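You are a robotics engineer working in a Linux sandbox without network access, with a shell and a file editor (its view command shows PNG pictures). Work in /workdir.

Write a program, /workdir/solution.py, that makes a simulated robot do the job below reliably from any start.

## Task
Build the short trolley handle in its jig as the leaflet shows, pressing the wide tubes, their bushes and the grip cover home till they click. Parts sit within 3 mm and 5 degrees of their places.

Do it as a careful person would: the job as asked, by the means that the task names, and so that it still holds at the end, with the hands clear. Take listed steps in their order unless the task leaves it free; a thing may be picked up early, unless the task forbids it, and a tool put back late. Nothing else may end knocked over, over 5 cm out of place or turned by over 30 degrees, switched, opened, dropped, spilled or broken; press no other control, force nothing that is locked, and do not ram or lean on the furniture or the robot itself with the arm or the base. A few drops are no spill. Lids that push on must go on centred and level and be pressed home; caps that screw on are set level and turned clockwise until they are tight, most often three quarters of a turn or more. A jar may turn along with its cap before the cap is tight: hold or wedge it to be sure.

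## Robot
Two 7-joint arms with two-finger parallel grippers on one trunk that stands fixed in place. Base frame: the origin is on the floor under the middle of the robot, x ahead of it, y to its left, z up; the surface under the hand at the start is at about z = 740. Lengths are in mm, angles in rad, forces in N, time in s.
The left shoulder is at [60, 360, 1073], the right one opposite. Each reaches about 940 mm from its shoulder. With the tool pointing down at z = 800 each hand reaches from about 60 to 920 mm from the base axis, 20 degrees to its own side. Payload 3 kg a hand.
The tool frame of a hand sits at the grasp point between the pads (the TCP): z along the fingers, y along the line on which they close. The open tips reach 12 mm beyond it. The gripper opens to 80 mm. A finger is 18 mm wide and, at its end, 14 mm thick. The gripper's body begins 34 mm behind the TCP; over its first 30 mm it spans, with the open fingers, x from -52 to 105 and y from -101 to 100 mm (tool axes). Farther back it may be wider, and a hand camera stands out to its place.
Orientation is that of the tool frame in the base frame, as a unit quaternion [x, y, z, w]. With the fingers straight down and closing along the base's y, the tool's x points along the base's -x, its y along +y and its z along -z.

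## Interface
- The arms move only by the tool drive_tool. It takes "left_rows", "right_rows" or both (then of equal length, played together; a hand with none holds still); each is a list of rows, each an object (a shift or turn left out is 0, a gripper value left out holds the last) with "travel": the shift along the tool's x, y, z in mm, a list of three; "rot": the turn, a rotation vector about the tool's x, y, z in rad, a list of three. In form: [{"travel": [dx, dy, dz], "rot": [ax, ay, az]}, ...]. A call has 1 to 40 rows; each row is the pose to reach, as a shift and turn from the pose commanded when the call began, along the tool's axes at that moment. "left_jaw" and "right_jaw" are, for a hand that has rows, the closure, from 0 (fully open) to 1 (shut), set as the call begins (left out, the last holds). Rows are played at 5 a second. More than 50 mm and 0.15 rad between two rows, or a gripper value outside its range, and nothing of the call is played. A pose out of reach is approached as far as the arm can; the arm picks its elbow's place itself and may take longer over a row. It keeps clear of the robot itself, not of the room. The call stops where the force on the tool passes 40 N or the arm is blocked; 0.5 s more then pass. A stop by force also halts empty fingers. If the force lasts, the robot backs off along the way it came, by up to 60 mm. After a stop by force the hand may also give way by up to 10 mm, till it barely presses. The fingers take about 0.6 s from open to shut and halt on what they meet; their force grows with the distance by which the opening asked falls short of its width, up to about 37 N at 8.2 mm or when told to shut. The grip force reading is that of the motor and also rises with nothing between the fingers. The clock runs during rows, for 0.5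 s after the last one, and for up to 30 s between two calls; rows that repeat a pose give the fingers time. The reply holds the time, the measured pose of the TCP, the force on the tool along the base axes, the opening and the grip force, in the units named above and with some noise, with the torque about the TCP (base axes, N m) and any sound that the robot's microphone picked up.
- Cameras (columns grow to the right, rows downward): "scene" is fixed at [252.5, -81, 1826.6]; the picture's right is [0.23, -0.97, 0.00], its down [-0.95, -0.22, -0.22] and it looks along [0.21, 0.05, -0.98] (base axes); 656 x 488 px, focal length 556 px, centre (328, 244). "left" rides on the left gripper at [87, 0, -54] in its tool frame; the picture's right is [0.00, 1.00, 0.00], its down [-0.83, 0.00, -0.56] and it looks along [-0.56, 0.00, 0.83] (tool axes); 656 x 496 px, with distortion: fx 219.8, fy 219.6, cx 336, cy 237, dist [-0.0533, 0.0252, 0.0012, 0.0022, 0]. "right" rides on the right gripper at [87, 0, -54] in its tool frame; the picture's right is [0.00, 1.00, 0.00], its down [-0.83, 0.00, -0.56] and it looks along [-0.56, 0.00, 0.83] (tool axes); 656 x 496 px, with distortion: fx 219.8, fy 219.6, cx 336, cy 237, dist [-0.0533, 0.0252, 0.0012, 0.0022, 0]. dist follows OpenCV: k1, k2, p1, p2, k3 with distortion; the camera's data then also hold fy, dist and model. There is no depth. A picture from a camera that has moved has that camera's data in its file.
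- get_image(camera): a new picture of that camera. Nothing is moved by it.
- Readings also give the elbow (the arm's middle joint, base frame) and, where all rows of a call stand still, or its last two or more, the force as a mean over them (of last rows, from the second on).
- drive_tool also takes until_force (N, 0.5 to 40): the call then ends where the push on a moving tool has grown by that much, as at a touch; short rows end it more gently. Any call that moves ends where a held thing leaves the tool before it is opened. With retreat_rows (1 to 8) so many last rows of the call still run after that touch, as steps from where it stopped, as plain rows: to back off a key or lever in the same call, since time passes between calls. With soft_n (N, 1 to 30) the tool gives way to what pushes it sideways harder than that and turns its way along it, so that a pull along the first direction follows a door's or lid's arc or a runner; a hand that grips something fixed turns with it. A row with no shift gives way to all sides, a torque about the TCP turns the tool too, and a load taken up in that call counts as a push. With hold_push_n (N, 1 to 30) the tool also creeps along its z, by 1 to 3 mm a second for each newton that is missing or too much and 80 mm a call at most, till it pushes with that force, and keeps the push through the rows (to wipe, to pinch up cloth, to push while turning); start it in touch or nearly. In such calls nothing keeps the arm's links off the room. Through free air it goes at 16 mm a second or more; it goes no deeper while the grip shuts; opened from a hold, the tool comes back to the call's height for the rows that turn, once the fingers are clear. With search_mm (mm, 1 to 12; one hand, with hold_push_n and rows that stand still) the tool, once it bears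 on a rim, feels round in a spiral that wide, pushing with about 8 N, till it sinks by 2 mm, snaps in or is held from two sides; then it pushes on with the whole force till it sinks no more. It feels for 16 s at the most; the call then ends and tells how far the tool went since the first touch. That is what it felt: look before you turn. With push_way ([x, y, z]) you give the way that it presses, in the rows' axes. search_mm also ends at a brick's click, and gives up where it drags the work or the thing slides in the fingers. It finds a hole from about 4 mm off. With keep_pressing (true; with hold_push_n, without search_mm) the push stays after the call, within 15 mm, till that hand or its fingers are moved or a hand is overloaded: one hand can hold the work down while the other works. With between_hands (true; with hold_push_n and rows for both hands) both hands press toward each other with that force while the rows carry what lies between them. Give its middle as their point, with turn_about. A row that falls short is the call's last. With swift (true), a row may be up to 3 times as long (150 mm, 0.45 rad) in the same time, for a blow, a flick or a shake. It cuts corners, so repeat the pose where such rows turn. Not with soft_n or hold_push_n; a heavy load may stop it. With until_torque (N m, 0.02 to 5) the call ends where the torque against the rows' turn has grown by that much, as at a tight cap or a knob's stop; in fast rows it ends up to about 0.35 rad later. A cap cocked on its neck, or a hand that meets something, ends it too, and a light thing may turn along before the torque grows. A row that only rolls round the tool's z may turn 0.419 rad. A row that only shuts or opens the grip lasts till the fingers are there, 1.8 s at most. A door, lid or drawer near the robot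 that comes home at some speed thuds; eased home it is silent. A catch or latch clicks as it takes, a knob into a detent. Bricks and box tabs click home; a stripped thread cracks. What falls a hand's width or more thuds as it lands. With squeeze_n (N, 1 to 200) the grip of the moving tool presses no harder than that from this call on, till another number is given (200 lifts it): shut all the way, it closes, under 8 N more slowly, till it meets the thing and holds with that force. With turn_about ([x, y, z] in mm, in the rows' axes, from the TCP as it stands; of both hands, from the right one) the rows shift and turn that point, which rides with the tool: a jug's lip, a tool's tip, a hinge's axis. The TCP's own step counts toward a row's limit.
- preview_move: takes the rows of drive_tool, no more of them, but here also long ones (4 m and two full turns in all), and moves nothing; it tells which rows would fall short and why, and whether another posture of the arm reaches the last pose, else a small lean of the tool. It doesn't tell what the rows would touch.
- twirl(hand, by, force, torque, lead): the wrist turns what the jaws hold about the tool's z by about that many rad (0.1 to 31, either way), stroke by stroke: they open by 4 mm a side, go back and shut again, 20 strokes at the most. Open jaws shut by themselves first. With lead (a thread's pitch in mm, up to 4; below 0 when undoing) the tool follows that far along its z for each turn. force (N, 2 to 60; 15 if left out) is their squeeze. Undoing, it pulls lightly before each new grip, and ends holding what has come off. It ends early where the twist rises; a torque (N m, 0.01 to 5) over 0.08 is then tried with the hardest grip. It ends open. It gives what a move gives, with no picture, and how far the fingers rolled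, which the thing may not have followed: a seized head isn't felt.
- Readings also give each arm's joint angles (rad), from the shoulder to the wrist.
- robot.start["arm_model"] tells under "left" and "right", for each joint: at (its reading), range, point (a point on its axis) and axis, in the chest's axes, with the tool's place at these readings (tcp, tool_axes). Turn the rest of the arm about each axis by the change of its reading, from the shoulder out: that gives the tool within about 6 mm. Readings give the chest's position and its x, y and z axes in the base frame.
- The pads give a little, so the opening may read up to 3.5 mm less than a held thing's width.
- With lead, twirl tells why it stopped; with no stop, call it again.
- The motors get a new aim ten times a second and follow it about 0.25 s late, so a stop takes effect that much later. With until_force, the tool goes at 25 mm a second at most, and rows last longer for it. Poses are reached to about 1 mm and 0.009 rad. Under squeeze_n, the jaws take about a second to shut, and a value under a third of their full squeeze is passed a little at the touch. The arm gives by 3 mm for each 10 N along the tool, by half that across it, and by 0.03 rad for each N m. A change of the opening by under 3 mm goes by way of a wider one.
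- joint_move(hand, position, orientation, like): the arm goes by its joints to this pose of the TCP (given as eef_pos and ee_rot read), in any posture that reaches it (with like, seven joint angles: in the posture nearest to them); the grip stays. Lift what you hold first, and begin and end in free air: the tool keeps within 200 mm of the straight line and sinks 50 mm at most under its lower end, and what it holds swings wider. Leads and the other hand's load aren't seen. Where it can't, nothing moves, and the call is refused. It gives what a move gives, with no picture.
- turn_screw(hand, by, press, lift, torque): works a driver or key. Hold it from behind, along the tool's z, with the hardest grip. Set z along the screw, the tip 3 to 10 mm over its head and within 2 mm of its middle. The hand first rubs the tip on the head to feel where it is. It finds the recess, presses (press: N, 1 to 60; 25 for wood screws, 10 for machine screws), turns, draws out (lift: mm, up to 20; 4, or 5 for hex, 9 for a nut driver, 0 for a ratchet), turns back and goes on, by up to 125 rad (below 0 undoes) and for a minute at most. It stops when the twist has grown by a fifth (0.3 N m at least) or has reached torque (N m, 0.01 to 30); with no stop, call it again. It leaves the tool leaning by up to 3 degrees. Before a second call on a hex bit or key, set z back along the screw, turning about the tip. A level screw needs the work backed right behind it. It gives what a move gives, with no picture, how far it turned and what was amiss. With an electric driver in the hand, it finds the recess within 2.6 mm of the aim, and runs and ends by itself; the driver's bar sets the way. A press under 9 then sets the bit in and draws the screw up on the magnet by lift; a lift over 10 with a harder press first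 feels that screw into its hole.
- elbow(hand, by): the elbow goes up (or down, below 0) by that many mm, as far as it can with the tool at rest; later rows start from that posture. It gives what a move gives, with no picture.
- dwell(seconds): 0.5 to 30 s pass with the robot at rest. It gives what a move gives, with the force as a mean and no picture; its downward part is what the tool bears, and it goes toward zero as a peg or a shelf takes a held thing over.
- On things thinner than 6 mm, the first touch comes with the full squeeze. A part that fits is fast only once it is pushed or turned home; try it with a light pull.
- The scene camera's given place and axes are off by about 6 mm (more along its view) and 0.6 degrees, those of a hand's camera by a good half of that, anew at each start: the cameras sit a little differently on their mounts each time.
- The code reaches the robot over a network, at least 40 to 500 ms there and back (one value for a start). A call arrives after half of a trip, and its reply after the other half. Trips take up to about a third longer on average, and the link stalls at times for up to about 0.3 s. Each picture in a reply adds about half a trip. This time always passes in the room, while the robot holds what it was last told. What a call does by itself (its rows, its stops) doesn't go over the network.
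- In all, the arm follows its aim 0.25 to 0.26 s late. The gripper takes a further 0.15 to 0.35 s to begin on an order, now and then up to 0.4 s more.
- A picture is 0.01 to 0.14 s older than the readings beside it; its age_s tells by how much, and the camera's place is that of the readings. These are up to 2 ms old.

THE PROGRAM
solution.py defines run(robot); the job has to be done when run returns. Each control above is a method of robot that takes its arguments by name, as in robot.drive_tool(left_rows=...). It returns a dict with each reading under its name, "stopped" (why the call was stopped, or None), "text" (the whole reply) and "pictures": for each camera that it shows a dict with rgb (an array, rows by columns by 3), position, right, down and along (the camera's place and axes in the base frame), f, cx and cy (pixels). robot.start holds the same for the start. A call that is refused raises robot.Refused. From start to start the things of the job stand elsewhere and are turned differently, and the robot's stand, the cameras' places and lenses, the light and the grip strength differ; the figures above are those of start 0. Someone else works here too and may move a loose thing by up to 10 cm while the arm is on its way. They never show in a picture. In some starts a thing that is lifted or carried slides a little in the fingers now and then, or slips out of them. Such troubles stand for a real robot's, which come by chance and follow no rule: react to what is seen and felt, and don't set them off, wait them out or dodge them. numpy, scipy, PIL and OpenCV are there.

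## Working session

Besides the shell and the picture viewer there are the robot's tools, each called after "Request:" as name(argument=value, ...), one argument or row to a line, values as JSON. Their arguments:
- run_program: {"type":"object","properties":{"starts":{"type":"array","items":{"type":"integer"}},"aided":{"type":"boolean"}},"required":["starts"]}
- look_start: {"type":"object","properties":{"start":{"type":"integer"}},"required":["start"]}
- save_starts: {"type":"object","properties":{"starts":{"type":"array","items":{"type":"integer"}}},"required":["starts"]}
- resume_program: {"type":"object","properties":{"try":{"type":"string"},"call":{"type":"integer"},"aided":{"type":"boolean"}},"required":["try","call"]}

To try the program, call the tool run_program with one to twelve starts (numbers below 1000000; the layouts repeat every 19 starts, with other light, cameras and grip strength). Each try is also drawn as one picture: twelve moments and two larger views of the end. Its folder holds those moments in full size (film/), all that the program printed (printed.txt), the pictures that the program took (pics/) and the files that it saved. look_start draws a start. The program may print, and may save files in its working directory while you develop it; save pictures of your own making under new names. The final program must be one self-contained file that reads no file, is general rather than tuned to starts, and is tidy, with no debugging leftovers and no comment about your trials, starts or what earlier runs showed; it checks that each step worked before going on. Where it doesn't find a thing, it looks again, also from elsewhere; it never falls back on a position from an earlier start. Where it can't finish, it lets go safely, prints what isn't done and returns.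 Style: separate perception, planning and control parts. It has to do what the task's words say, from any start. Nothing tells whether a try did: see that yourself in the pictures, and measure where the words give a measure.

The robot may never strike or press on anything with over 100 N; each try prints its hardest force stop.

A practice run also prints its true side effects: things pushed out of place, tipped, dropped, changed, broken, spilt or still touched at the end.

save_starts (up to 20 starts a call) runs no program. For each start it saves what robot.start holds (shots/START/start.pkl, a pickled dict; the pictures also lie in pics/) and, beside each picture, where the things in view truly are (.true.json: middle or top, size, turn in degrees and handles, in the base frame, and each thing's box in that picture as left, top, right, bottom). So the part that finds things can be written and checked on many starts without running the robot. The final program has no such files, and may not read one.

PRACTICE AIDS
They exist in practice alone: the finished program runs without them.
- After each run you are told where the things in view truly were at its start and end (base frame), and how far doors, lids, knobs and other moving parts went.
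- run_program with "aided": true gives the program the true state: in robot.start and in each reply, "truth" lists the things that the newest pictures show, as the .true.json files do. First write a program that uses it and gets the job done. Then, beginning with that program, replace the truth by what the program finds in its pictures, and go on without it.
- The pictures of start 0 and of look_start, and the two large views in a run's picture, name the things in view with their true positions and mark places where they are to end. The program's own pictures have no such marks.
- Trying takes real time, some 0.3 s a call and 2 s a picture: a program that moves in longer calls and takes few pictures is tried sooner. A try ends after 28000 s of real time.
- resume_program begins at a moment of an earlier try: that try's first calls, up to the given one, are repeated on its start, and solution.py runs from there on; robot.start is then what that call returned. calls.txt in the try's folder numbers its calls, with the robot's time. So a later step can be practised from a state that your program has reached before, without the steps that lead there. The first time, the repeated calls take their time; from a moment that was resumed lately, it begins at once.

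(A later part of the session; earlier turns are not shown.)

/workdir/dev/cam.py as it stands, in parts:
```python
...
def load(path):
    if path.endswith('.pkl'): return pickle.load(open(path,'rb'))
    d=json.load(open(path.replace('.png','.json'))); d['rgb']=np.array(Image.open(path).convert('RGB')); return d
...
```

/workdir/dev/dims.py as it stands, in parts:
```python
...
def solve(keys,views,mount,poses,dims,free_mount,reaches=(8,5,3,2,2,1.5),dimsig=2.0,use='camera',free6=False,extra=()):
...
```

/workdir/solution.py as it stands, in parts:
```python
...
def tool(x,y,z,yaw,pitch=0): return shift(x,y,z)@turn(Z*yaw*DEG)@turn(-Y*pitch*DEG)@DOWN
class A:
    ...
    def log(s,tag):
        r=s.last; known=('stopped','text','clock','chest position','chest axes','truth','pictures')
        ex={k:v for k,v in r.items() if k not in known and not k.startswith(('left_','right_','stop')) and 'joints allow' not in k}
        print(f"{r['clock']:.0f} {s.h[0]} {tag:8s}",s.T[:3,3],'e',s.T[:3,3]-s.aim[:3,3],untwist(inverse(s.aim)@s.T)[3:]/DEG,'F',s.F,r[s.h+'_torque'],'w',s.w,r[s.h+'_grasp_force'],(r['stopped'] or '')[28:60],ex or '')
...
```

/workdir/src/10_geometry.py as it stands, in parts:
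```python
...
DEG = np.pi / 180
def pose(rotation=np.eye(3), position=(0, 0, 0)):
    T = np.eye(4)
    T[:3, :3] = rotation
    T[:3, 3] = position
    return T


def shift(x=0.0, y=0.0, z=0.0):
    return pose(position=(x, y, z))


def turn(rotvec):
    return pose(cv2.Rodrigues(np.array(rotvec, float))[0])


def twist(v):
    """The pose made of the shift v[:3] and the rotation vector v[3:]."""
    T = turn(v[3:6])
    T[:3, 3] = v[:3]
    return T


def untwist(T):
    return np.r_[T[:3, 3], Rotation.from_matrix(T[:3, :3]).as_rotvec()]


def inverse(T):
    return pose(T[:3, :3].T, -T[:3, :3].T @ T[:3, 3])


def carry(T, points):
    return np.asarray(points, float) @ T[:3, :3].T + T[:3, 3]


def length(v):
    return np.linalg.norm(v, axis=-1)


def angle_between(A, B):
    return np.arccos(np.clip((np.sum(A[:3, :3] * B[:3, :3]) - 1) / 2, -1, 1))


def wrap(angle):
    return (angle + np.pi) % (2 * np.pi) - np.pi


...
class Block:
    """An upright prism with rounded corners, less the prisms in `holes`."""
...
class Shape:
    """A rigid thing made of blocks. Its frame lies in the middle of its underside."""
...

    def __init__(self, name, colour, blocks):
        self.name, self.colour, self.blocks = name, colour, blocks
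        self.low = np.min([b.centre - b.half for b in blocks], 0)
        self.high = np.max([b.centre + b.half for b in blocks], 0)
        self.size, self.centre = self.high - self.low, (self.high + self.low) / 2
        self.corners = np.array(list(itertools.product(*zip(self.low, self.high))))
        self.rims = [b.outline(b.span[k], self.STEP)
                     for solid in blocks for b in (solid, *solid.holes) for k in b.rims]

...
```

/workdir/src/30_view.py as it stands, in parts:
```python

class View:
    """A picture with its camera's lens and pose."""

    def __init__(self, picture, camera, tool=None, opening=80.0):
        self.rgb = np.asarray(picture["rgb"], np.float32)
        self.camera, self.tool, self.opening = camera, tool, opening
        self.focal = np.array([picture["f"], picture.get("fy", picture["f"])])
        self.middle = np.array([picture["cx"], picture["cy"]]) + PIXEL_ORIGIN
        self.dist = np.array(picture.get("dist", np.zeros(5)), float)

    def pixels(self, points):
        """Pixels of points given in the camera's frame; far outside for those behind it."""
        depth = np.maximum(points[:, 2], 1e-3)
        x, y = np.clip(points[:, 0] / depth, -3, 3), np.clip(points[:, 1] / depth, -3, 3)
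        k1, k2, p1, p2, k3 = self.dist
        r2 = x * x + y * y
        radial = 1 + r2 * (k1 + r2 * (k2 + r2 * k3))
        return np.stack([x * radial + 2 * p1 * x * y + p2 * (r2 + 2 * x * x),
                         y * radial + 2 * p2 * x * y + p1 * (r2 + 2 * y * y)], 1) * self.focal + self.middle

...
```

View /workdir/pics/u.png

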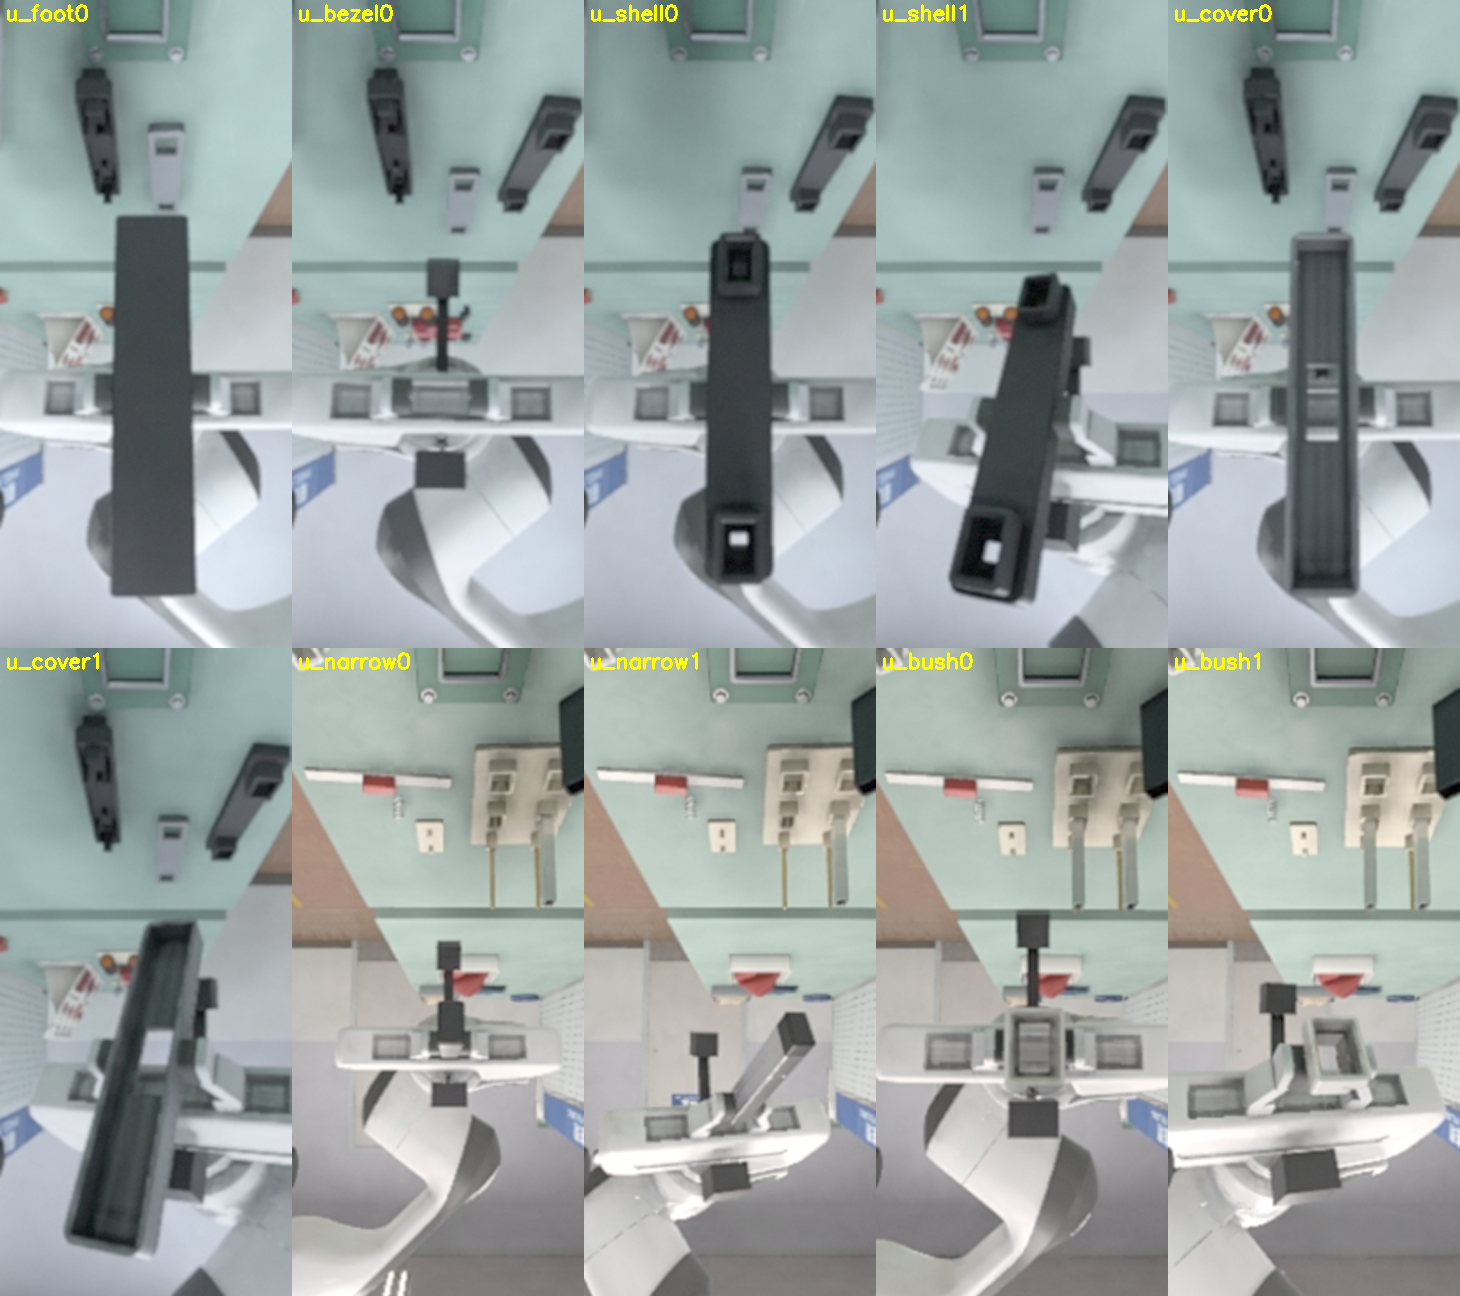

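```bash
cd /workdir; python - <<'E'
import pickle,numpy as np,glob,json
d=pickle.load(open('keep/fit2.pkl','rb'))
for k,v in d[-1].items(): print(k,' '.join(f'{n}={x:.1f}' for n,x in v.items()))
for s in range(19):
    st=pickle.load(open(f'shots/{s}/start.pkl','rb'))
    print(s,np.round(st['left_eef_pos']),np.round(st['right_eef_pos']),st['chest position'],st['left_ee_rot']==st['right_ee_rot']==[0,1,0,0],st['chest axes'][0], st['pictures']['left']['dist'][:2])
for f in glob.glob('keep/r13/v_*.pkl'):
    t=[t for t in pickle.load(open(f,'rb'))['truth'] if 'leaf' in t['name']]
    if t: print(t); break
E
```

```text
jig L=249.6 W=83.7 h=9.3 fl=197.9 fw=49.3 fh=14.2 il=191.3 iw=40.9 wd=10.5 bx=116.0 by=32.9
foot L=189.6 W=39.7 h=15.2 sl=36.2 sw=28.1 H=33.6 c=70.1 cl=31.7 cw=23.8 ch=31.9 il=28.6 iw=20.6 fl=15.8
bezel L=191.7 W=39.0 H=11.9 c=70.0 cl=34.2 cw=26.0 ch=10.3 il=31.0 iw=23.2 lo=1.3
cover L=175.6 W=34.2 H=18.3 il=37.8 iw=15.4 lo=15.7
shell L=175.9 W=33.8 z0=12.2 z1=29.6 il=170.2 iw=28.0 fl=15.8 hs=10.1 c=70.0 sl=30.5 sw=22.7 pd=6.9 ph=26.7 px=30.0 gl=3.7 gw=6.3 gh=43.7 gx=52.1 gy=10.6 el=6.1 ew=11.6 ex=81.8
bush L=36.0 W=27.9 h=9.7 ul=29.8 uw=21.9 H=21.7 cl=26.1 cw=17.7 ch=20.3 il=22.7 iw=14.5 lo=7.9
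bar L=155.6 W=13.9 h=5.6 ul=35.6 uw=13.4 H=18.4
tube L=27.5 W=19.6 H=80.0 il=24.2 iw=16.2
ntube L=22.0 W=13.9 H=119.7 il=18.5 iw=10.3
rod L=5.7 H=104.0
stand L=183.5 W=115.6 h=6.9 wl=36.0 ww=28.1 wh=21.6 wx=-61.9 wil=30.0 wiw=21.9 nl=29.9 nw=22.3 nh=25.5 nx=4.1 rd=15.6 rh=29.4 rx=64.0
sstand L=79.9 W=35.7 h=5.1 pd=6.1 H=16.2 px=21.9
0 [ 622.  110. 1071.] [ 480. -367. 1035.] [0.0, -0.0, 1073.1] True [1.0, 0.0, 0.0] [-0.0533  0.0252]
1 [500. 288. 984.] [ 557. -126. 1034.] [-0.1, 0.1, 1073.1] True [1.0, -0.0002, 0.0] [-0.0533  0.0252]
2 [521. 304. 993.] [ 616. -132. 1076.] [0.0, 0.1, 1073.0] True [1.0, -0.0002, 0.0] [-0.0533  0.0252]
3 [482.  50. 986.] [ 568. -375. 1087.] [0.2, 0.0, 1072.9] True [1.0, -0.0002, 0.0] [-0.0533  0.0252]
4 [ 465.  340. 1056.] [ 592.  -22. 1046.] [-0.0, -0.2, 1073.0] True [1.0, 0.0, 0.0] [-0.0533  0.0252]
5 [ 586.  177. 1022.] [ 444. -313.  990.] [-0.1, 0.0, 1073.0] True [1.0, -0.0002, 0.0] [-0.0533  0.0252]
6 [ 496.  179. 1039.] [ 617. -202. 1040.] [-0.1, 0.0, 1073.0] False [1.0, -0.0002, 0.0] [-0.0533  0.0252]
7 [ 521.  293. 1081.] [ 582. -219. 1087.] [0.0, -0.0, 1073.0] True [1.0, -0.0002, 0.0] [-0.0533  0.0252]
8 [ 582.  249. 1077.] [ 591. -257. 1057.] [0.2, 0.0, 1073.2] True [1.0, -0.0002, 0.0] [-0.0533  0.0252]
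9 [ 513.  240. 1079.] [ 564. -265.  980.] [-0.1, 0.1, 1073.0] True [1.0, -0.0002, 0.0] [-0.0533  0.0252]
10 [ 602.  193. 1088.] [ 458. -726.  993.] [0.2, 0.1, 1072.9] True [1.0, -0.0002, 0.0] [-0.0533  0.0252]
11 [ 558.  254. 1077.] [ 660. -231. 1062.] [0.1, -0.1, 1072.9] True [1.0, -0.0002, 0.0] [-0.0533  0.0252]
12 [ 647.  206. 1062.] [ 546. -215.  988.] [0.0, 0.1, 1073.0] True [1.0, 0.0, 0.0] [-0.0533  0.0252]
13 [585. 233. 991.] [ 572. -370.  986.] [0.0, 0.1, 1072.9] True [1.0, 0.0, 0.0] [-0.0533  0.0252]
14 [ 567.   32. 1028.] [ 455. -471. 1079.] [0.1, 0.1, 1073.1] True [1.0, 0.0, 0.0] [-0.0533  0.0252]
15 [ 570.  331. 1017.] [ 660. -197.  994.] [0.0, -0.0, 1073.0] True [1.0, -0.0002, 0.0] [-0.0533  0.0252]
16 [ 531.  105. 1062.] [ 478. -310. 1083.] [0.2, 0.2, 1073.1] True [1.0, -0.0002, 0.0] [-0.0533  0.0252]
17 [620. 187. 988.] [ 536. -364. 1051.] [0.0, -0.1, 1072.7] True [1.0, -0.0002, 0.0] [-0.0533  0.0252]
18 [ 557.  403. 1086.] [ 547. -182. 1012.] [0.2, -0.2, 1072.9] True [1.0, -0.0002, 0.0] [-0.0533  0.0252]
[{'name': 'leaflet', 'centre': [883.0, -30.0, 873.0], 'size': [420.0, 193.0, 265.0], 'yaw': -83.0, 'tilt': 0, 'foot_top_z': [740.0, 1005.0]}]
```

```bash
cd /workdir; df -h . /tmp | cat; ls runs/011_start0/pics | head -8; ls runs/011_start0/pics | wc -l; du -sh runs/011_start0/pics; grep -c get_image runs/011_start0/calls.txt; python - <<'E'
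import pickle,numpy as np,glob
from PIL import Image
p=pickle.load(open('/workdir/keep/r11/v_foot_look.pkl','rb'))
for f in sorted(glob.glob('/workdir/runs/011_start0/pics/*.png'))[:5]:
    a=np.array(Image.open(f).convert('RGB')); print(f,a.shape==p['rgb'].shape and np.abs(a.astype(int)-p['rgb']).max())
print({k:v for k,v in p.items() if k not in('rgb','truth')})
E
```

```text
Filesystem      Size  Used Avail Use% Mounted on
/dev/vda        252G  2.1G   80G   3% /
/dev/vda        252G  2.1G   80G   3% /
000_left.json
000_left.png
000_right.json
000_right.png
000_scene.json
000_scene.png
005_left.json
005_left.png
138
25M	runs/011_start0/pics
66
/workdir/runs/011_start0/pics/000_left.png 219
/workdir/runs/011_start0/pics/000_right.png 217
/workdir/runs/011_start0/pics/000_scene.png False
/workdir/runs/011_start0/pics/005_left.png 0
/workdir/runs/011_start0/pics/009_left.png 236
{'position': array([427.7, 351.7, 914.4]), 'right': array([ 0.9944, -0.106 , -0.0035]), 'down': array([-0.0857, -0.8226,  0.5621]), 'along': array([-0.0625, -0.5586, -0.827 ]), 'f': 219.8, 'cx': 336.0, 'cy': 237.0, 'fy': 219.6, 'dist': array([-0.0533,  0.0252,  0.0012,  0.0022,  0.    ]), 'model': 'radial', 'age_s': 0.039, 'cam': 'left', 'tool': (array([418.9, 266.8, 861.7]), array([[ 0.10585977,  0.99438017, -0.00133653],
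       [ 0.99438017, -0.10585777,  0.00148637],
       [ 0.00133653, -0.00148637, -0.999998  ]])), 'width': 56.0}
```

```bash
cd /workdir; cat > src/20_parts.py <<'E'


# ======================================================================
# The kit: its parts, and the leaflet's steps
# ======================================================================

TABLE = 740.0
BOTH = (1, -1)
LEGS = (70, -70)


def funnel(mouth, bore, span, at=(0, 0)):
    """A bore whose upper end is chamfered."""
    low, high = span
    return [Block(mouth, (high - 1.6, high), 1, at, rims=(1,)), Block(bore, (low, high - 1.6), 0, at)]


def cylinder(diameter, span, at=(0, 0), **options):
    return Block((diameter, diameter), span, diameter / 2, at, **options)


JIG = Shape("jig", "green", [
    Block((249.6, 83.7), (0, 9.4), 3),
    Block((198, 49.3), (9.4, 14.3), 3, holes=[Block((191.3, 41), (9.4, 14.3))], colour="any"),
    *(cylinder(10.5, (9.4, 10.4), (116 * i, 33 * j), colour="any", rims=(0,)) for i in BOTH for j in BOTH),
    *(cylinder(9, (9.4, 14.4), (116 * i, 33 * j), colour="any", rims=()) for i in BOTH for j in BOTH)])
FOOT = Shape("foot bracket", "black", [
    Block((189.6, 39.7), (0, 15.4), 3),
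    *(Block((36.2, 28.1), (15.4, 33.6), 3, (x, 0), funnel((31.7, 23.8), (28.6, 20.6), (15.8, 33.6), (x, 0)))
      for x in LEGS)])
WIDE_TUBE = Shape("wide tube", "black", [
    Block((27.7, 19.8), (0, 80), 2.5, holes=[Block((24.2, 16.2), (0, 80), 1)])], reversible=True)
BUSH = Shape("guide bush", "white", [
    Block((36, 27.9), (0, 9.7), 3, holes=[Block((30, 22), (0, 8), 1), Block((22.7, 14.5), (8, 9.7), rims=())]),
    Block((29.8, 21.9), (9.7, 21.8), 3, holes=funnel((26.1, 17.7), (22.7, 14.5), (8, 21.8)))])
NARROW_TUBE = Shape("narrow tube", "steel", [
    Block((22, 13.9), (0, 119.8), 2.5, holes=[Block((18.5, 10.3), (40, 119.8), 1, rims=(1,))])])
BEZEL = Shape("top bezel", "grey", [
    Block((191.7, 39.5), (0, 11.9), 6,
          holes=[hole for x in LEGS for hole in funnel((34.2, 26), (31, 23.1), (0, 11.9), (x, 0))])])
SHELL = Shape("grip shell", "black", [
    Block((175.9, 33.8), (12.2, 29.7), 6, holes=[
        Block((170.2, 28), (15.9, 29.7)),
        *(hole for x in LEGS for hole in funnel((10.1, 10.1), (7, 7), (12.2, 15.9), (x, 0)))]),
    *(Block((30.5, 22.7), (0, 12.2), 3, (x, 0), [Block((25.5, 17.5), (0, 12.2), 1, (x, 0), rims=(0,))])
      for x in LEGS),
    *(cylinder(7, (15.9, 27), (30 * i, 0)) for i in BOTH),
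    *(Block((3.8, 6.3), (15.9, 43.8), 0, (52.1 * i, 10.6 * j)) for i in BOTH for j in BOTH),
    *(Block((6, 11.6), (15.9, 43.8), 0, (81.9 * i, 0)) for i in BOTH)])
SPRING = Shape("return spring", "coil", [cylinder(12, (0, 22))], reversible=True)
ROD = Shape("push rod", "brass", [cylinder(5.9, (0, 104.6))], reversible=True)
BAR = Shape("button bar", "white", [
    Block((155.6, 13.9), (0, 5.7), 1), Block((35.6, 13.6), (5.7, 19), 3, colour="red")])
COVER = Shape("grip cover", "grey", [
    Block((175.7, 34.1), (0, 18.4), 6, holes=[Block((37.8, 15.4), (15.7, 18.4)), Block((170.6, 28.6), (0, 15.7))])])
TUBE_STAND = Shape("tube stand", "beige", [
    Block((183.5, 115.6), (0, 7.2), 3),
    *(block for y in (30, -30) for block in (
        Block((36, 28.1), (7.2, 21.6), 3, (-62, y), [Block((30, 22), (7.2, 21.6), 0, (-62, y))]),
        Block((30, 22.3), (7.2, 25.6), 3, (4, y), [Block((24, 16), (7.2, 25.6), 0, (4, y))]),
        cylinder(15.7, (7.2, 29.5), (64, y), holes=[cylinder(8, (7.2, 29.5), (64, y))])))])
SPRING_STAND = Shape("spring stand", "beige", [
    Block((79.9, 35.7), (0, 5.3), 3), *(cylinder(6, (5.3, 16), (22 * i, 0)) for i in BOTH)])
LEAFLET = Shape("leaflet", "print", [Block((420, 320), (0, 2))])

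LEAFLET_LEAN = 56 * DEG
STAND_SLOTS = [(shape, shift(x, y, 8)) for shape, x in ((NARROW_TUBE, 4), (ROD, 64)) for y in (30, -30)]
E
cat > src/40_arm.py <<'E'


# ======================================================================
# Planning: the arms
# ======================================================================

DOWN = pose(np.diag([-1.0, 1, -1]))


def aimed(position, yaw, pitch=0.0):
    """A tool pose with the fingers down, or swung by `pitch` toward the heading `yaw`."""
    return shift(*position) @ turn(Z * yaw) @ turn(-Y * pitch) @ DOWN


def lean_of(tool):
    """The rotation vector that swings the fingers from straight down to where they point."""
    axis = np.cross(-Z, tool[..., :3, 2])
    return axis * (np.arctan2(length(axis), -tool[..., 2, 2]) / (length(axis) + 1e-12))[..., None]


class Arm:
    """The joints of one arm."""

    def __init__(self, start, side):
        model = start["arm_model"][side]
        chest = pose(np.transpose(start["chest axes"]), start["chest position"])
        axes = np.array(model["axis"]) @ chest[:3, :3].T
        self.axes, self.pivots = axes / length(axes)[:, None], carry(chest, model["point"])
        self.rest, self.limits = np.array(model["at"]), np.transpose(model["range"])
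        self.rest_tool = chest @ pose(np.transpose(model["tool_axes"]), model["tcp"])
        self.shoulder = self.pivots[0]
        self.outward = np.sign(self.shoulder[1])
        rest_yaw = np.arctan2(-self.rest_tool[1, 0], -self.rest_tool[0, 0])
        self.easy_yaw = wrap(rest_yaw - self.bearing(self.rest_tool)
                             + self.axes[6, 2] * (self.limits[:, 6].mean() - self.rest[6]))

    def bearing(self, tool):
        return np.arctan2(tool[..., 1, 3] - self.shoulder[1], tool[..., 0, 3] - self.shoulder[0])

    def wrist_turn(self, tool):
        """About how far the last joint is from the middle of its range."""
        heading = Rotation.from_rotvec(-lean_of(tool)).apply(-tool[..., :3, 0])
        return wrap(np.arctan2(heading[..., 1], heading[..., 0]) - self.bearing(tool) - self.easy_yaw)

    def links(self, postures):
        """How each link is displaced from the posture of the arm's model, for many postures."""
        moves = np.tile(np.eye(4), (len(postures), 7, 1, 1))
        turns = Rotation.from_rotvec(((postures - self.rest)[..., None] * self.axes).reshape(-1, 3))
        moves[..., :3, :3] = turns.as_matrix().reshape(-1, 7, 3, 3)
        moves[..., :3, 3] = self.pivots - np.einsum("njab,jb->nja", moves[..., :3, :3], self.pivots)
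        for k in range(1, 7):
            moves[:, k] = moves[:, k - 1] @ moves[:, k]
        return moves

    def postures(self, tools):
        """Joint angles, with the elbow up, for many tool poses, and which of these are in reach."""
        tools = np.asarray(tools)
        q = np.tile(self.rest, (len(tools), 1))
        q[:, 0] += self.axes[0, 2] * (self.bearing(tools) - self.bearing(self.rest_tool))
        q[:, 6] = self.limits[:, 6].mean() + self.axes[6, 2] * self.wrist_turn(tools)
        low, high = self.limits[0] + JOINT_MARGIN, self.limits[1] - JOINT_MARGIN
        low[3] = STRAIGHT_ELBOW
        for _ in range(24):
            q = np.clip(q, low, high)
            links = self.links(q)
            reached = links[:, 6] @ self.rest_tool
            axes = np.einsum("njab,jb->nja", links[..., :3, :3], self.axes)
            pivots = np.einsum("njab,jb->nja", links[..., :3, :3], self.pivots) + links[..., :3, 3]
            miss = np.c_[(tools - reached)[:, :3, 3] / 300,
                         Rotation.from_matrix(tools[:, :3, :3] @ reached[:, :3, :3].swapaxes(1, 2)).as_rotvec()]
            slopes = np.concatenate([np.cross(axes, reached[:, None, :3, 3] - pivots) / 300, axes], 2)
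            for _ in range(2):
                normal = slopes.swapaxes(1, 2) @ slopes + 2e-4 * np.eye(6)
                step = (slopes @ np.linalg.solve(normal, miss[..., None]))[..., 0]
                slopes = slopes * ~((q <= low) & (step < 0) | (q >= high) & (step > 0))[..., None]
            if np.abs(step).max() < 1e-3:
                break
            q = q + step * np.minimum(1, 0.35 / (np.abs(step).max(1, keepdims=True) + 1e-9))
        return q, length(miss) < 0.004

    def between(self, start, goal, shares):
        """Tool poses on the way from start to goal, turning the way that the wrist allows."""
        ends = [np.r_[T[:3, 3], lean_of(T), self.wrist_turn(T) + self.bearing(T) + self.easy_yaw]
                for T in (start, goal)]
        stages = ends[0] + np.outer(shares, ends[1] - ends[0])
        return np.array([twist(s) @ turn(Z * s[6]) @ DOWN for s in stages])

    def line(self, start, goal, stride):
        """Rows for a straight move, `stride` mm apart at the most."""
        coarse = self.between(start, goal, np.linspace(0, 1, 9))
        swing = 8 * max(angle_between(a, b) for a, b in zip(coarse, coarse[1:]))
        count = int(max(length(goal[:3, 3] - start[:3, 3]) / stride, swing / ROW_TURN)) + 1
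        return self.between(start, goal, np.arange(1, count + 1) / count)
E
cat > src/60_control.py <<'E'


# ======================================================================
# Control: one hand
# ======================================================================

class Trouble(Exception):
    """A step did not go as planned."""


class Slipped(Trouble):
    """The held part is gone."""


class Hand:
    """Drives one arm in the base frame and keeps its readings."""

    def __init__(self, robot, side):
        self.robot, self.side, self.arm = robot, side, Arm(robot.start, side)
        self.other = None
        self.load, self.grasp = None, None
        self.clicks = 0
        self.read(robot.start)
        self.aim = self.tool
        self.mount = inverse(self.tool) @ camera_pose(robot.start["pictures"][side])

    def read(self, reply):
        own = {key[len(self.side) + 1:]: value for key, value in reply.items() if key.startswith(self.side)}
        self.tool = pose(Rotation.from_quat(own["ee_rot"]).as_matrix(), own["eef_pos"])
        self.force = np.array(own.get("mean force", own["ft_force"]))
        self.opening, self.joints = own["grip_width"], np.array(own["joint angles"])

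    def rows(self, poses):
        steps = [untwist(inverse(self.aim) @ T) for T in poses]
        return {f"{self.side}_rows": [{"travel": s[:3].tolist(), "rot": s[3:].tolist()} for s in steps]}

    def drive(self, poses, opening=None, **options):
        """Plays the poses as one call. True if a touch ended it."""
        if opening is not None:
            options[f"{self.side}_jaw"] = float(np.clip(1 - opening / FULL_OPENING, 0, 1))
        reply = self.robot.drive_tool(**self.rows(poses), **options)
        self.read(reply)
        self.other.read(reply)
        self.clicks += "snap" in str(reply.get("heard")) or "click" in str(reply.get("heard"))
        stop = reply["stopped"] or ""
        short = [str(reply[key]) for key in reply if "out of reach" in key]
        self.aim = poses[-1]
        if stop or short:
            same = angle_between(self.aim, self.tool) < 0.7 * DEG
            self.aim = pose((self.aim if same else self.tool)[:3, :3], self.tool[:3, 3])
        elif length(self.force) < 3.5:
            self.aim = self.aim @ twist(AIM_FILTER * untwist(inverse(self.aim) @ self.tool))
        if "left the tool" in stop:
            raise Slipped(stop)
        if short or stop and "as much as was asked" not in stop:
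            raise Trouble(stop or short[0])
        return bool(stop)

    def follow(self, poses, **options):
        """Plays any number of poses. True if a touch ended the move."""
        poses = list(poses)
        while poses:
            count = next((k for k, T in enumerate(poses[:40]) if angle_between(self.aim, T) > 2.2), 40)
            if self.drive(poses[:count], **options):
                return True
            poses = poses[count:]
        return False

    def move(self, goal, stride=40.0, **options):
        return self.follow(self.arm.line(self.aim, goal, stride), **options)

    def look(self):
        picture = self.robot.get_image(camera=self.side)["pictures"][self.side]
        return View(picture, self)
E
cat > src/00_head.py <<'E'
import itertools
from dataclasses import dataclass, field
from functools import cached_property, lru_cache

import cv2
import numpy as np
from scipy import ndimage
from scipy.spatial import ConvexHull, cKDTree
from scipy.spatial.transform import Rotation

PIXEL_ORIGIN = -0.5
LAST_FREE_ROW = 420
FULL_OPENING = 80.0
AIM_FILTER = 0.3
ROW_TURN = 0.12
JOINT_MARGIN = 0.08
STRAIGHT_ELBOW = 0.56
E
python - <<'E'
s=open('src/10_geometry.py').read()
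s='\n\n'+s[s.index('# ====='):]
s=s.replace('''    def __init__(self, name, colour, blocks):
        self.name, self.colour, self.blocks = name, colour, blocks
''','''    def __init__(self, name, colour, blocks, reversible=False):
        self.name, self.colour, self.blocks = name, colour, blocks
''')
open('src/10_geometry.py','w').write(s)
s=open('src/30_view.py').read()
s=s.replace('''class View:
    """A picture with its camera's lens and pose."""

    def __init__(self, picture, camera, tool=None, opening=80.0):
        self.rgb = np.asarray(picture["rgb"], np.float32)
        self.camera, self.tool, self.opening = camera, tool, opening
''','''def camera_pose(picture):
    axes = np.transpose([picture["right"], picture["down"], picture["along"]])
    return pose(Rotation.from_matrix(axes).as_matrix(), picture["position"])


class View:
    """A picture of a hand's camera, with the lens and the robot's state at that time."""

    def __init__(self, picture, hand):
        self.rgb = np.asarray(picture["rgb"], np.float32)
        self.hand, self.tool, self.opening = hand, hand.tool, hand.opening
        self.other_joints = hand.other.joints
''').replace('''    def pixels(self, points):''','''    @property
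    def camera(self):
        return self.tool @ self.hand.mount

    def pixels(self, points):''')
open('src/30_view.py','w').write(s)
E
cat > dev/rec.py <<'E'


# ---- development recorder ----
import pickle as _pickle, time as _time, traceback as _tb
class _Rec:
    def __init__(s, robot):
        s.r = robot; s.start = robot.start; s.Refused = robot.Refused; s.log = [('start', {}, s.strip(robot.start))]; s.t = 0
    def strip(s, r):
        r = dict(r)
        if r.get('pictures'): r['pictures'] = {c: {k: v for k, v in p.items() if k != 'rgb'} for c, p in r['pictures'].items()}
        return r
    def __getattr__(s, name):
        def call(**kw):
            t = _time.time()
            try: r = getattr(s.r, name)(**kw)
            except s.Refused as e:
                s.log.append((name, kw, str(e))); raise
            s.t += _time.time() - t; s.log.append((name, kw, s.strip(r))); return r
        return call
_run = run
def run(robot):
    global REC
    REC = r = _Rec(robot); t = _time.time()
    try: _run(r)
    finally:
        _pickle.dump(r.log, open('rec.pkl', 'wb')); print(f'real {_time.time()-t:.0f} s, robot {r.t:.0f} s, cpu {_time.process_time():.0f} s')
E
cat > dev/e12.py <<'E'

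def run(robot):
    L,R=hands=Hand(robot,'left'),Hand(robot,'right'); L.other,R.other=R,L
    def park(h): h.move(aimed((360,h.arm.outward*520,1040),0),opening=80)
    for h in sorted(hands,key=lambda h:-h.tool[1,3]*h.arm.outward): park(h)
    for h in hands:
        s=h.arm.outward
        for x,y,z,yaw,pitch in [(470,560,1000,-30,-15),(760,540,1000,-60,-10),(780,330,1000,0,-5),(730,100,1000,-70,-5),(620,300,960,-90,-20),(560,60,960,-140,-15),(450,0,1000,-40,-10),(470,280,1000,0,-15)]:
            h.move(aimed((x,s*y,z),s*yaw*DEG,pitch*DEG)); h.drive([h.aim]); h.look()
            q,ok=h.arm.postures([h.tool]); print(h.side,ok,np.round(q[0],2),h.joints,np.round(h.tool[:3,3]-(x,s*y,z),1))
        park(h)
E
cat src/*.py dev/e12.py dev/rec.py > solution.py
```

```text
(no output)
```

Request:
run_program(
  starts=[0,1,2,3,4,5,6,7,8,9],
  aided=true,
)

```text
start 0: the program ran to its end; ended at 84 s after 52 calls; force stops 0; side effects: none; picture: runs/015_start0/film.png
truly, at the start (base frame, mm): foot bracket middle [419.0, 268.0, 757.0], turned -96.0 degrees; top bezel middle [505.0, 308.0, 746.0], turned -88.0 degrees; grip shell middle [577.0, 226.0, 762.0], turned 88.0 degrees; button bar middle [444.0, -226.0, 750.0], turned 174.0 degrees; narrow tube middle [576.0, -276.0, 808.0], turned -88.0 degrees; push rod middle [579.0, -336.0, 800.0], turned -88.0 degrees; return spring middle [460.0, -271.0, 751.0], turned 56.0 degrees; narrow tube middle [636.0, -274.0, 808.0], turned -88.0 degrees; push rod middle [639.0, -334.0, 800.0], turned -88.0 degrees; return spring middle [786.0, -329.0, 751.0], turned -7.0 degrees; grip cover middle [677.0, 150.0, 749.0], turned 68.0 degrees; wide tube middle [627.0, -130.0, 780.0], turned -136.0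 degrees; guide bush middle [414.0, -67.0, 751.0], turned 110.0 degrees; wide tube middle [712.0, -20.0, 780.0], turned 39.0 degrees; guide bush middle [734.0, -306.0, 751.0], turned 178.0 degrees; spring stand middle [495.0, -352.0, 748.0], turned -90.0 degrees
truly, at the end (base frame, mm): foot bracket middle [419.0, 268.0, 757.0], turned -96.0 degrees; top bezel middle [505.0, 308.0, 746.0], turned -88.0 degrees; grip shell middle [577.0, 226.0, 762.0], turned 88.0 degrees; button bar middle [444.0, -226.0, 750.0], turned 174.0 degrees; narrow tube middle [576.0, -276.0, 808.0], turned -88.0 degrees; push rod middle [579.0, -336.0, 800.0], turned -88.0 degrees; return spring middle [460.0, -271.0, 751.0], turned 56.0 degrees; narrow tube middle [636.0, -274.0, 808.0], turned -88.0 degrees; push rod middle [639.0, -334.0, 800.0], turned -88.0 degrees; return spring middle [786.0, -329.0, 751.0], turned -7.0 degrees; grip cover middle [677.0, 150.0, 749.0], turned 68.0 degrees; wide tube middle [627.0, -130.0, 780.0], turned -136.0 degrees; guide bush middle [414.0, -67.0, 751.0], turned 110.0 degrees; wide tube middle [712.0, -20.0, 780.0], turned 39.0 degrees; guide bush middle [734.0, -306.0, 751.0], turned 178.0 degrees; spring stand middle [495.0, -352.0, 748.0], turned -90.0 degrees
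left [ True] [-0.48 -0.09  0.1   2.35 -0.23  1.06 -0.78] [ 0.049 -0.096 -0.424  2.344 -0.278  1.068 -0.738] [ 1.8 -0.8 -1.1]
left [ True] [-0.26  0.67  0.07  1.28 -0.22  1.26 -1.18] [-0.009  0.684 -0.291  1.281  0.014  1.246 -1.293] [ 2.4  1.5 -1.9]
left [ True] [-0.02  0.68  0.08  1.24 -0.05  1.31  0.07] [ 0.258  0.7   -0.325  1.234  0.213  1.328 -0.061] [0.2 1.4 1.7]
left [ True] [ 0.33  0.64  0.08  1.31 -0.12  1.25 -0.78] [ 0.466  0.639 -0.11   1.318  0.     1.244 -0.843] [-1.4 -0.4  0.2]
left [ True] [ 0.14  0.22  0.05  2.08 -0.44  0.96 -1.1 ] [ 0.394  0.222 -0.206  2.089 -0.372  0.937 -1.141] [-0.7 -1.   0.4]
left [ True] [ 0.55  0.21  0.05  2.12 -0.37  0.77 -1.59] [ 0.532  0.215  0.059  2.115 -0.375  0.777 -1.59 ] [-0.6 -0.9 -0.2]
left [ True] [ 0.66  0.12  0.09  2.08 -0.    1.12  0.05] [ 0.667  0.12   0.08   2.075 -0.003  1.119  0.051] [-0.5 -0.1 -0.4]
left [ True] [ 0.08 -0.15  0.08  2.4   0.06  1.15  0.13] [ 0.449 -0.161 -0.276  2.403  0.003  1.15   0.182] [-1.1  2.9 -1.4]
right [ True] [-0.53 -0.09  0.14  2.35 -0.22  1.05 -0.78] [-0.14  -0.093 -0.243  2.346 -0.262  1.063 -0.754] [ 1.  -1.1 -0.2]
right [ True] [-0.25  0.66  0.05  1.29 -0.2   1.26 -1.19] [-0.136  0.658 -0.108  1.293 -0.105  1.25  -1.234] [-0.5  0.3 -0.9]
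right [ True] [ 0.02  0.68  0.03  1.24 -0.02  1.31  0.05] [ 0.143  0.688 -0.15   1.234  0.098  1.316 -0.003] [ 1.2 -0.3 -0.9]
right [ True] [ 0.36  0.64  0.04  1.31 -0.09  1.25 -0.8 ] [ 0.318  0.642  0.096  1.309 -0.129  1.253 -0.784] [ 0.2 -0.9  0.6]
right [ True] [ 0.06  0.22  0.15  2.08 -0.45  0.97 -1.08] [ 0.188  0.218  0.01   2.084 -0.419  0.956 -1.103] [-1.7  3.6 -0.1]
right [ True] [ 0.49  0.22  0.11  2.11 -0.4   0.78 -1.57] [ 0.346  0.223  0.253  2.112 -0.449  0.789 -1.538] [ 0.6  0.8 -0.5]
right [ True] [0.72 0.12 0.03 2.07 0.01 1.13 0.04] [ 0.485  0.126  0.262  2.072 -0.024  1.124  0.061] [ 1.1 -0.8  0.7]
right [ True] [ 0.17 -0.16  0.    2.41  0.05  1.16  0.15] [ 0.183 -0.162 -0.01   2.407  0.049  1.159  0.148] [-4.  -1.3  0.4]
real 51 s, robot 51 s, cpu 1 s

start 1: the program ran to its end; ended at 81 s after 52 calls; force stops 0; side effects: none; picture: runs/015_start1/film.png
truly, at the start (base frame, mm): foot bracket middle [503.0, 475.0, 757.0], turned -95.0 degrees; top bezel middle [594.0, 476.0, 746.0], turned -85.0 degrees; grip shell middle [663.0, 481.0, 762.0], turned -87.0 degrees; button bar middle [801.0, -263.0, 750.0], turned -134.0 degrees; narrow tube middle [711.0, -67.0, 808.0], turned -83.0 degrees; push rod middle [718.0, -126.0, 800.0], turned -83.0 degrees; return spring middle [583.0, -38.0, 751.0], turned -164.0 degrees; narrow tube middle [770.0, -60.0, 808.0], turned -83.0 degrees; push rod middle [777.0, -119.0, 800.0], turned -83.0 degrees; return spring middle [815.0, 112.0, 751.0], turned -149.0 degrees; grip cover middle [808.0, 365.0, 749.0], turned -89.0 degrees; wide tube middle [599.0, 22.0, 750.0], turned -82.0 degrees; guide bush middle [524.0, 302.0, 751.0], turned 48.0 degrees; wide tube middle [530.0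, 241.0, 780.0], turned -151.0 degrees; guide bush middle [525.0, -290.0, 751.0], turned 58.0 degrees; spring stand middle [595.0, -152.0, 748.0], turned -90.0 degrees
truly, at the end (base frame, mm): foot bracket middle [503.0, 475.0, 757.0], turned -95.0 degrees; top bezel middle [594.0, 476.0, 746.0], turned -85.0 degrees; grip shell middle [663.0, 481.0, 762.0], turned -87.0 degrees; button bar middle [801.0, -263.0, 750.0], turned -134.0 degrees; narrow tube middle [711.0, -67.0, 808.0], turned -83.0 degrees; push rod middle [718.0, -126.0, 800.0], turned -83.0 degrees; return spring middle [583.0, -38.0, 751.0], turned -164.0 degrees; narrow tube middle [770.0, -60.0, 808.0], turned -83.0 degrees; push rod middle [777.0, -119.0, 800.0], turned -83.0 degrees; return spring middle [815.0, 112.0, 751.0], turned -149.0 degrees; grip cover middle [808.0, 365.0, 749.0], turned -89.0 degrees; wide tube middle [599.0, 22.0, 750.0], turned -82.0 degrees; guide bush middle [524.0, 302.0, 751.0], turned 48.0 degrees; wide tube middle [530.0, 241.0, 780.0], turned -151.0 degrees; guide bush middle [525.0, -290.0, 751.0], turned 58.0 degrees
left [ True] [-0.55 -0.09  0.16  2.35 -0.22  1.06 -0.78] [-0.084 -0.096 -0.295  2.349 -0.269  1.066 -0.745] [-0.1  0.1 -0.6]
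left [ True] [-0.28  0.66  0.09  1.29 -0.23  1.26 -1.17] [-0.103  0.66  -0.154  1.293 -0.079  1.248 -1.246] [-0.8  0.8 -0.2]
left [ True] [-0.01  0.67  0.08  1.25 -0.04  1.31  0.06] [ 0.171  0.682 -0.19   1.244  0.127  1.314 -0.023] [-0.3  0.   0.9]
left [ True] [ 0.33  0.64  0.08  1.31 -0.12  1.25 -0.78] [ 0.372  0.642  0.021  1.307 -0.08   1.25  -0.805] [ 0.3 -0.4  0.5]
left [ True] [ 0.02  0.22  0.18  2.09 -0.47  0.96 -1.09] [ 0.258  0.216 -0.072  2.091 -0.403  0.942 -1.127] [-1.2  0.7 -0.5]
left [ True] [ 0.45  0.22  0.14  2.11 -0.4   0.78 -1.57] [ 0.412  0.22   0.183  2.11  -0.417  0.789 -1.562] [ 0.6 -0.2  0.3]
left [ True] [ 0.66  0.13  0.08  2.07 -0.    1.12  0.05] [ 0.553  0.129  0.194  2.07  -0.019  1.122  0.061] [ 1.1  0.2 -1.2]
left [ True] [ 0.12 -0.15  0.05  2.4   0.06  1.15  0.14] [ 0.25  -0.152 -0.072  2.396  0.038  1.157  0.159] [-0.3 -0.6  0.3]
right [ True] [-0.49 -0.09  0.1   2.35 -0.23  1.06 -0.78] [ 0.099 -0.103 -0.475  2.346 -0.286  1.075 -0.731] [ 0.   0.6 -0.5]
right [ True] [-0.26  0.66  0.07  1.29 -0.22  1.26 -1.17] [-0.002  0.675 -0.297  1.292  0.016  1.246 -1.288] [0.3 0.4 0.1]
right [ True] [-0.01  0.68  0.08  1.24 -0.04  1.31  0.06] [ 0.286  0.707 -0.367  1.239  0.244  1.326 -0.08 ] [-0.1 -0.8  0.4]
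right [ True] [ 0.33  0.65  0.08  1.31 -0.12  1.25 -0.78] [ 0.494  0.648 -0.15   1.307  0.026  1.246 -0.859] [ 0.6  0.4 -0.1]
right [ True] [ 0.11  0.22  0.09  2.08 -0.45  0.97 -1.09] [ 0.436  0.227 -0.251  2.086 -0.361  0.937 -1.148] [0.  1.5 0.5]
right [ True] [ 0.52  0.22  0.07  2.12 -0.39  0.78 -1.58] [ 0.572  0.215  0.016  2.119 -0.374  0.771 -1.592] [ 0.3 -1.1 -1.2]
right [ True] [ 0.67  0.12  0.08  2.08 -0.    1.12  0.05] [0.703 0.119 0.04  2.077 0.003 1.121 0.044] [-0.3 -0.8  0.6]
right [ True] [ 0.1  -0.15  0.08  2.4   0.06  1.15  0.14] [ 0.504 -0.164 -0.321  2.403 -0.003  1.148  0.195] [-1.   0.6 -0.3]
real 45 s, robot 45 s, cpu 1 s

start 2: the program ran to its end; ended at 77 s after 52 calls; force stops 0; side effects: none; picture: runs/015_start2/film.png
truly, at the start (base frame, mm): foot bracket middle [459.0, 417.0, 757.0], turned -95.0 degrees; top bezel middle [593.0, 519.0, 746.0], turned 92.0 degrees; grip shell middle [599.0, 332.0, 762.0], turned 147.0 degrees; button bar middle [454.0, -204.0, 750.0], turned -82.0 degrees; narrow tube middle [657.0, -32.0, 808.0], turned -118.0 degrees; push rod middle [629.0, -85.0, 800.0], turned -118.0 degrees; return spring middle [497.0, 118.0, 751.0], turned -97.0 degrees; narrow tube middle [710.0, -60.0, 808.0], turned -118.0 degrees; push rod middle [682.0, -113.0, 800.0], turned -118.0 degrees; return spring middle [740.0, -245.0, 751.0], turned 59.0 degrees; grip cover middle [746.0, 523.0, 749.0], turned 51.0 degrees; wide tube middle [486.0, 179.0, 780.0], turned 91.0 degrees; guide bush middle [703.0, 209.0, 751.0], turned -149.0 degrees; wide tube middle [695.0, -242.0, 780.0], turned -143.0 degrees; guide bush middle [481.0, -62.0, 751.0], turned -49.0 degrees; spring stand middle [545.0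, -202.0, 748.0], turned -90.0 degrees
truly, at the end (base frame, mm): foot bracket middle [459.0, 417.0, 757.0], turned -95.0 degrees; top bezel middle [593.0, 519.0, 746.0], turned 92.0 degrees; grip shell middle [599.0, 332.0, 762.0], turned 147.0 degrees; button bar middle [454.0, -204.0, 750.0], turned -82.0 degrees; narrow tube middle [657.0, -32.0, 808.0], turned -118.0 degrees; push rod middle [629.0, -85.0, 800.0], turned -118.0 degrees; return spring middle [497.0, 118.0, 751.0], turned -97.0 degrees; narrow tube middle [710.0, -60.0, 808.0], turned -118.0 degrees; push rod middle [682.0, -113.0, 800.0], turned -118.0 degrees; return spring middle [740.0, -245.0, 751.0], turned 59.0 degrees; grip cover middle [746.0, 523.0, 749.0], turned 51.0 degrees; wide tube middle [486.0, 179.0, 780.0], turned 91.0 degrees; guide bush middle [703.0, 209.0, 751.0], turned -149.0 degrees; wide tube middle [695.0, -242.0, 780.0], turned -143.0 degrees; guide bush middle [481.0, -62.0, 751.0], turned -49.0 degrees
left [ True] [-0.54 -0.1   0.15  2.35 -0.22  1.06 -0.79] [-0.113 -0.098 -0.269  2.349 -0.262  1.066 -0.754] [-0.4  0.2 -0.1]
left [ True] [-0.27  0.65  0.09  1.29 -0.23  1.26 -1.16] [-0.117  0.658 -0.131  1.293 -0.094  1.25  -1.232] [-0.7 -0.7 -0.5]
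left [ True] [-0.01  0.68  0.08  1.25 -0.05  1.3   0.06] [ 0.157  0.682 -0.169  1.248  0.108  1.309 -0.016] [-0.2  1.1 -1.4]
left [ True] [ 0.32  0.64  0.08  1.31 -0.12  1.25 -0.79] [ 0.328  0.639  0.079  1.311 -0.113  1.253 -0.791] [-0.3  1.3  1. ]
left [ True] [ 0.04  0.23  0.16  2.08 -0.46  0.97 -1.08] [ 0.206  0.223 -0.01   2.079 -0.421  0.955 -1.11 ] [ 0.4 -0.8 -0.5]
left [ True] [ 0.45  0.21  0.14  2.12 -0.4   0.78 -1.57] [ 0.36   0.216  0.239  2.115 -0.431  0.791 -1.552] [-0.8  0.2  0.9]
left [ True] [ 0.66  0.12  0.08  2.08 -0.01  1.12  0.05] [ 0.504  0.126  0.246  2.075 -0.03   1.119  0.066] [ 0.1 -0.1 -0.3]
left [ True] [ 0.11 -0.15  0.06  2.4   0.06  1.15  0.14] [ 0.201 -0.152 -0.026  2.398  0.044  1.154  0.154] [-0.3  0.8 -0.6]
right [ True] [-0.5  -0.09  0.12  2.35 -0.23  1.06 -0.78] [ 0.019 -0.101 -0.396  2.347 -0.281  1.072 -0.737] [-0.2  0.1  0.1]
right [ True] [-0.27  0.66  0.08  1.29 -0.22  1.26 -1.18] [-0.019  0.67  -0.276  1.293  0.005  1.246 -1.29 ] [-0.3 -0.2  1. ]
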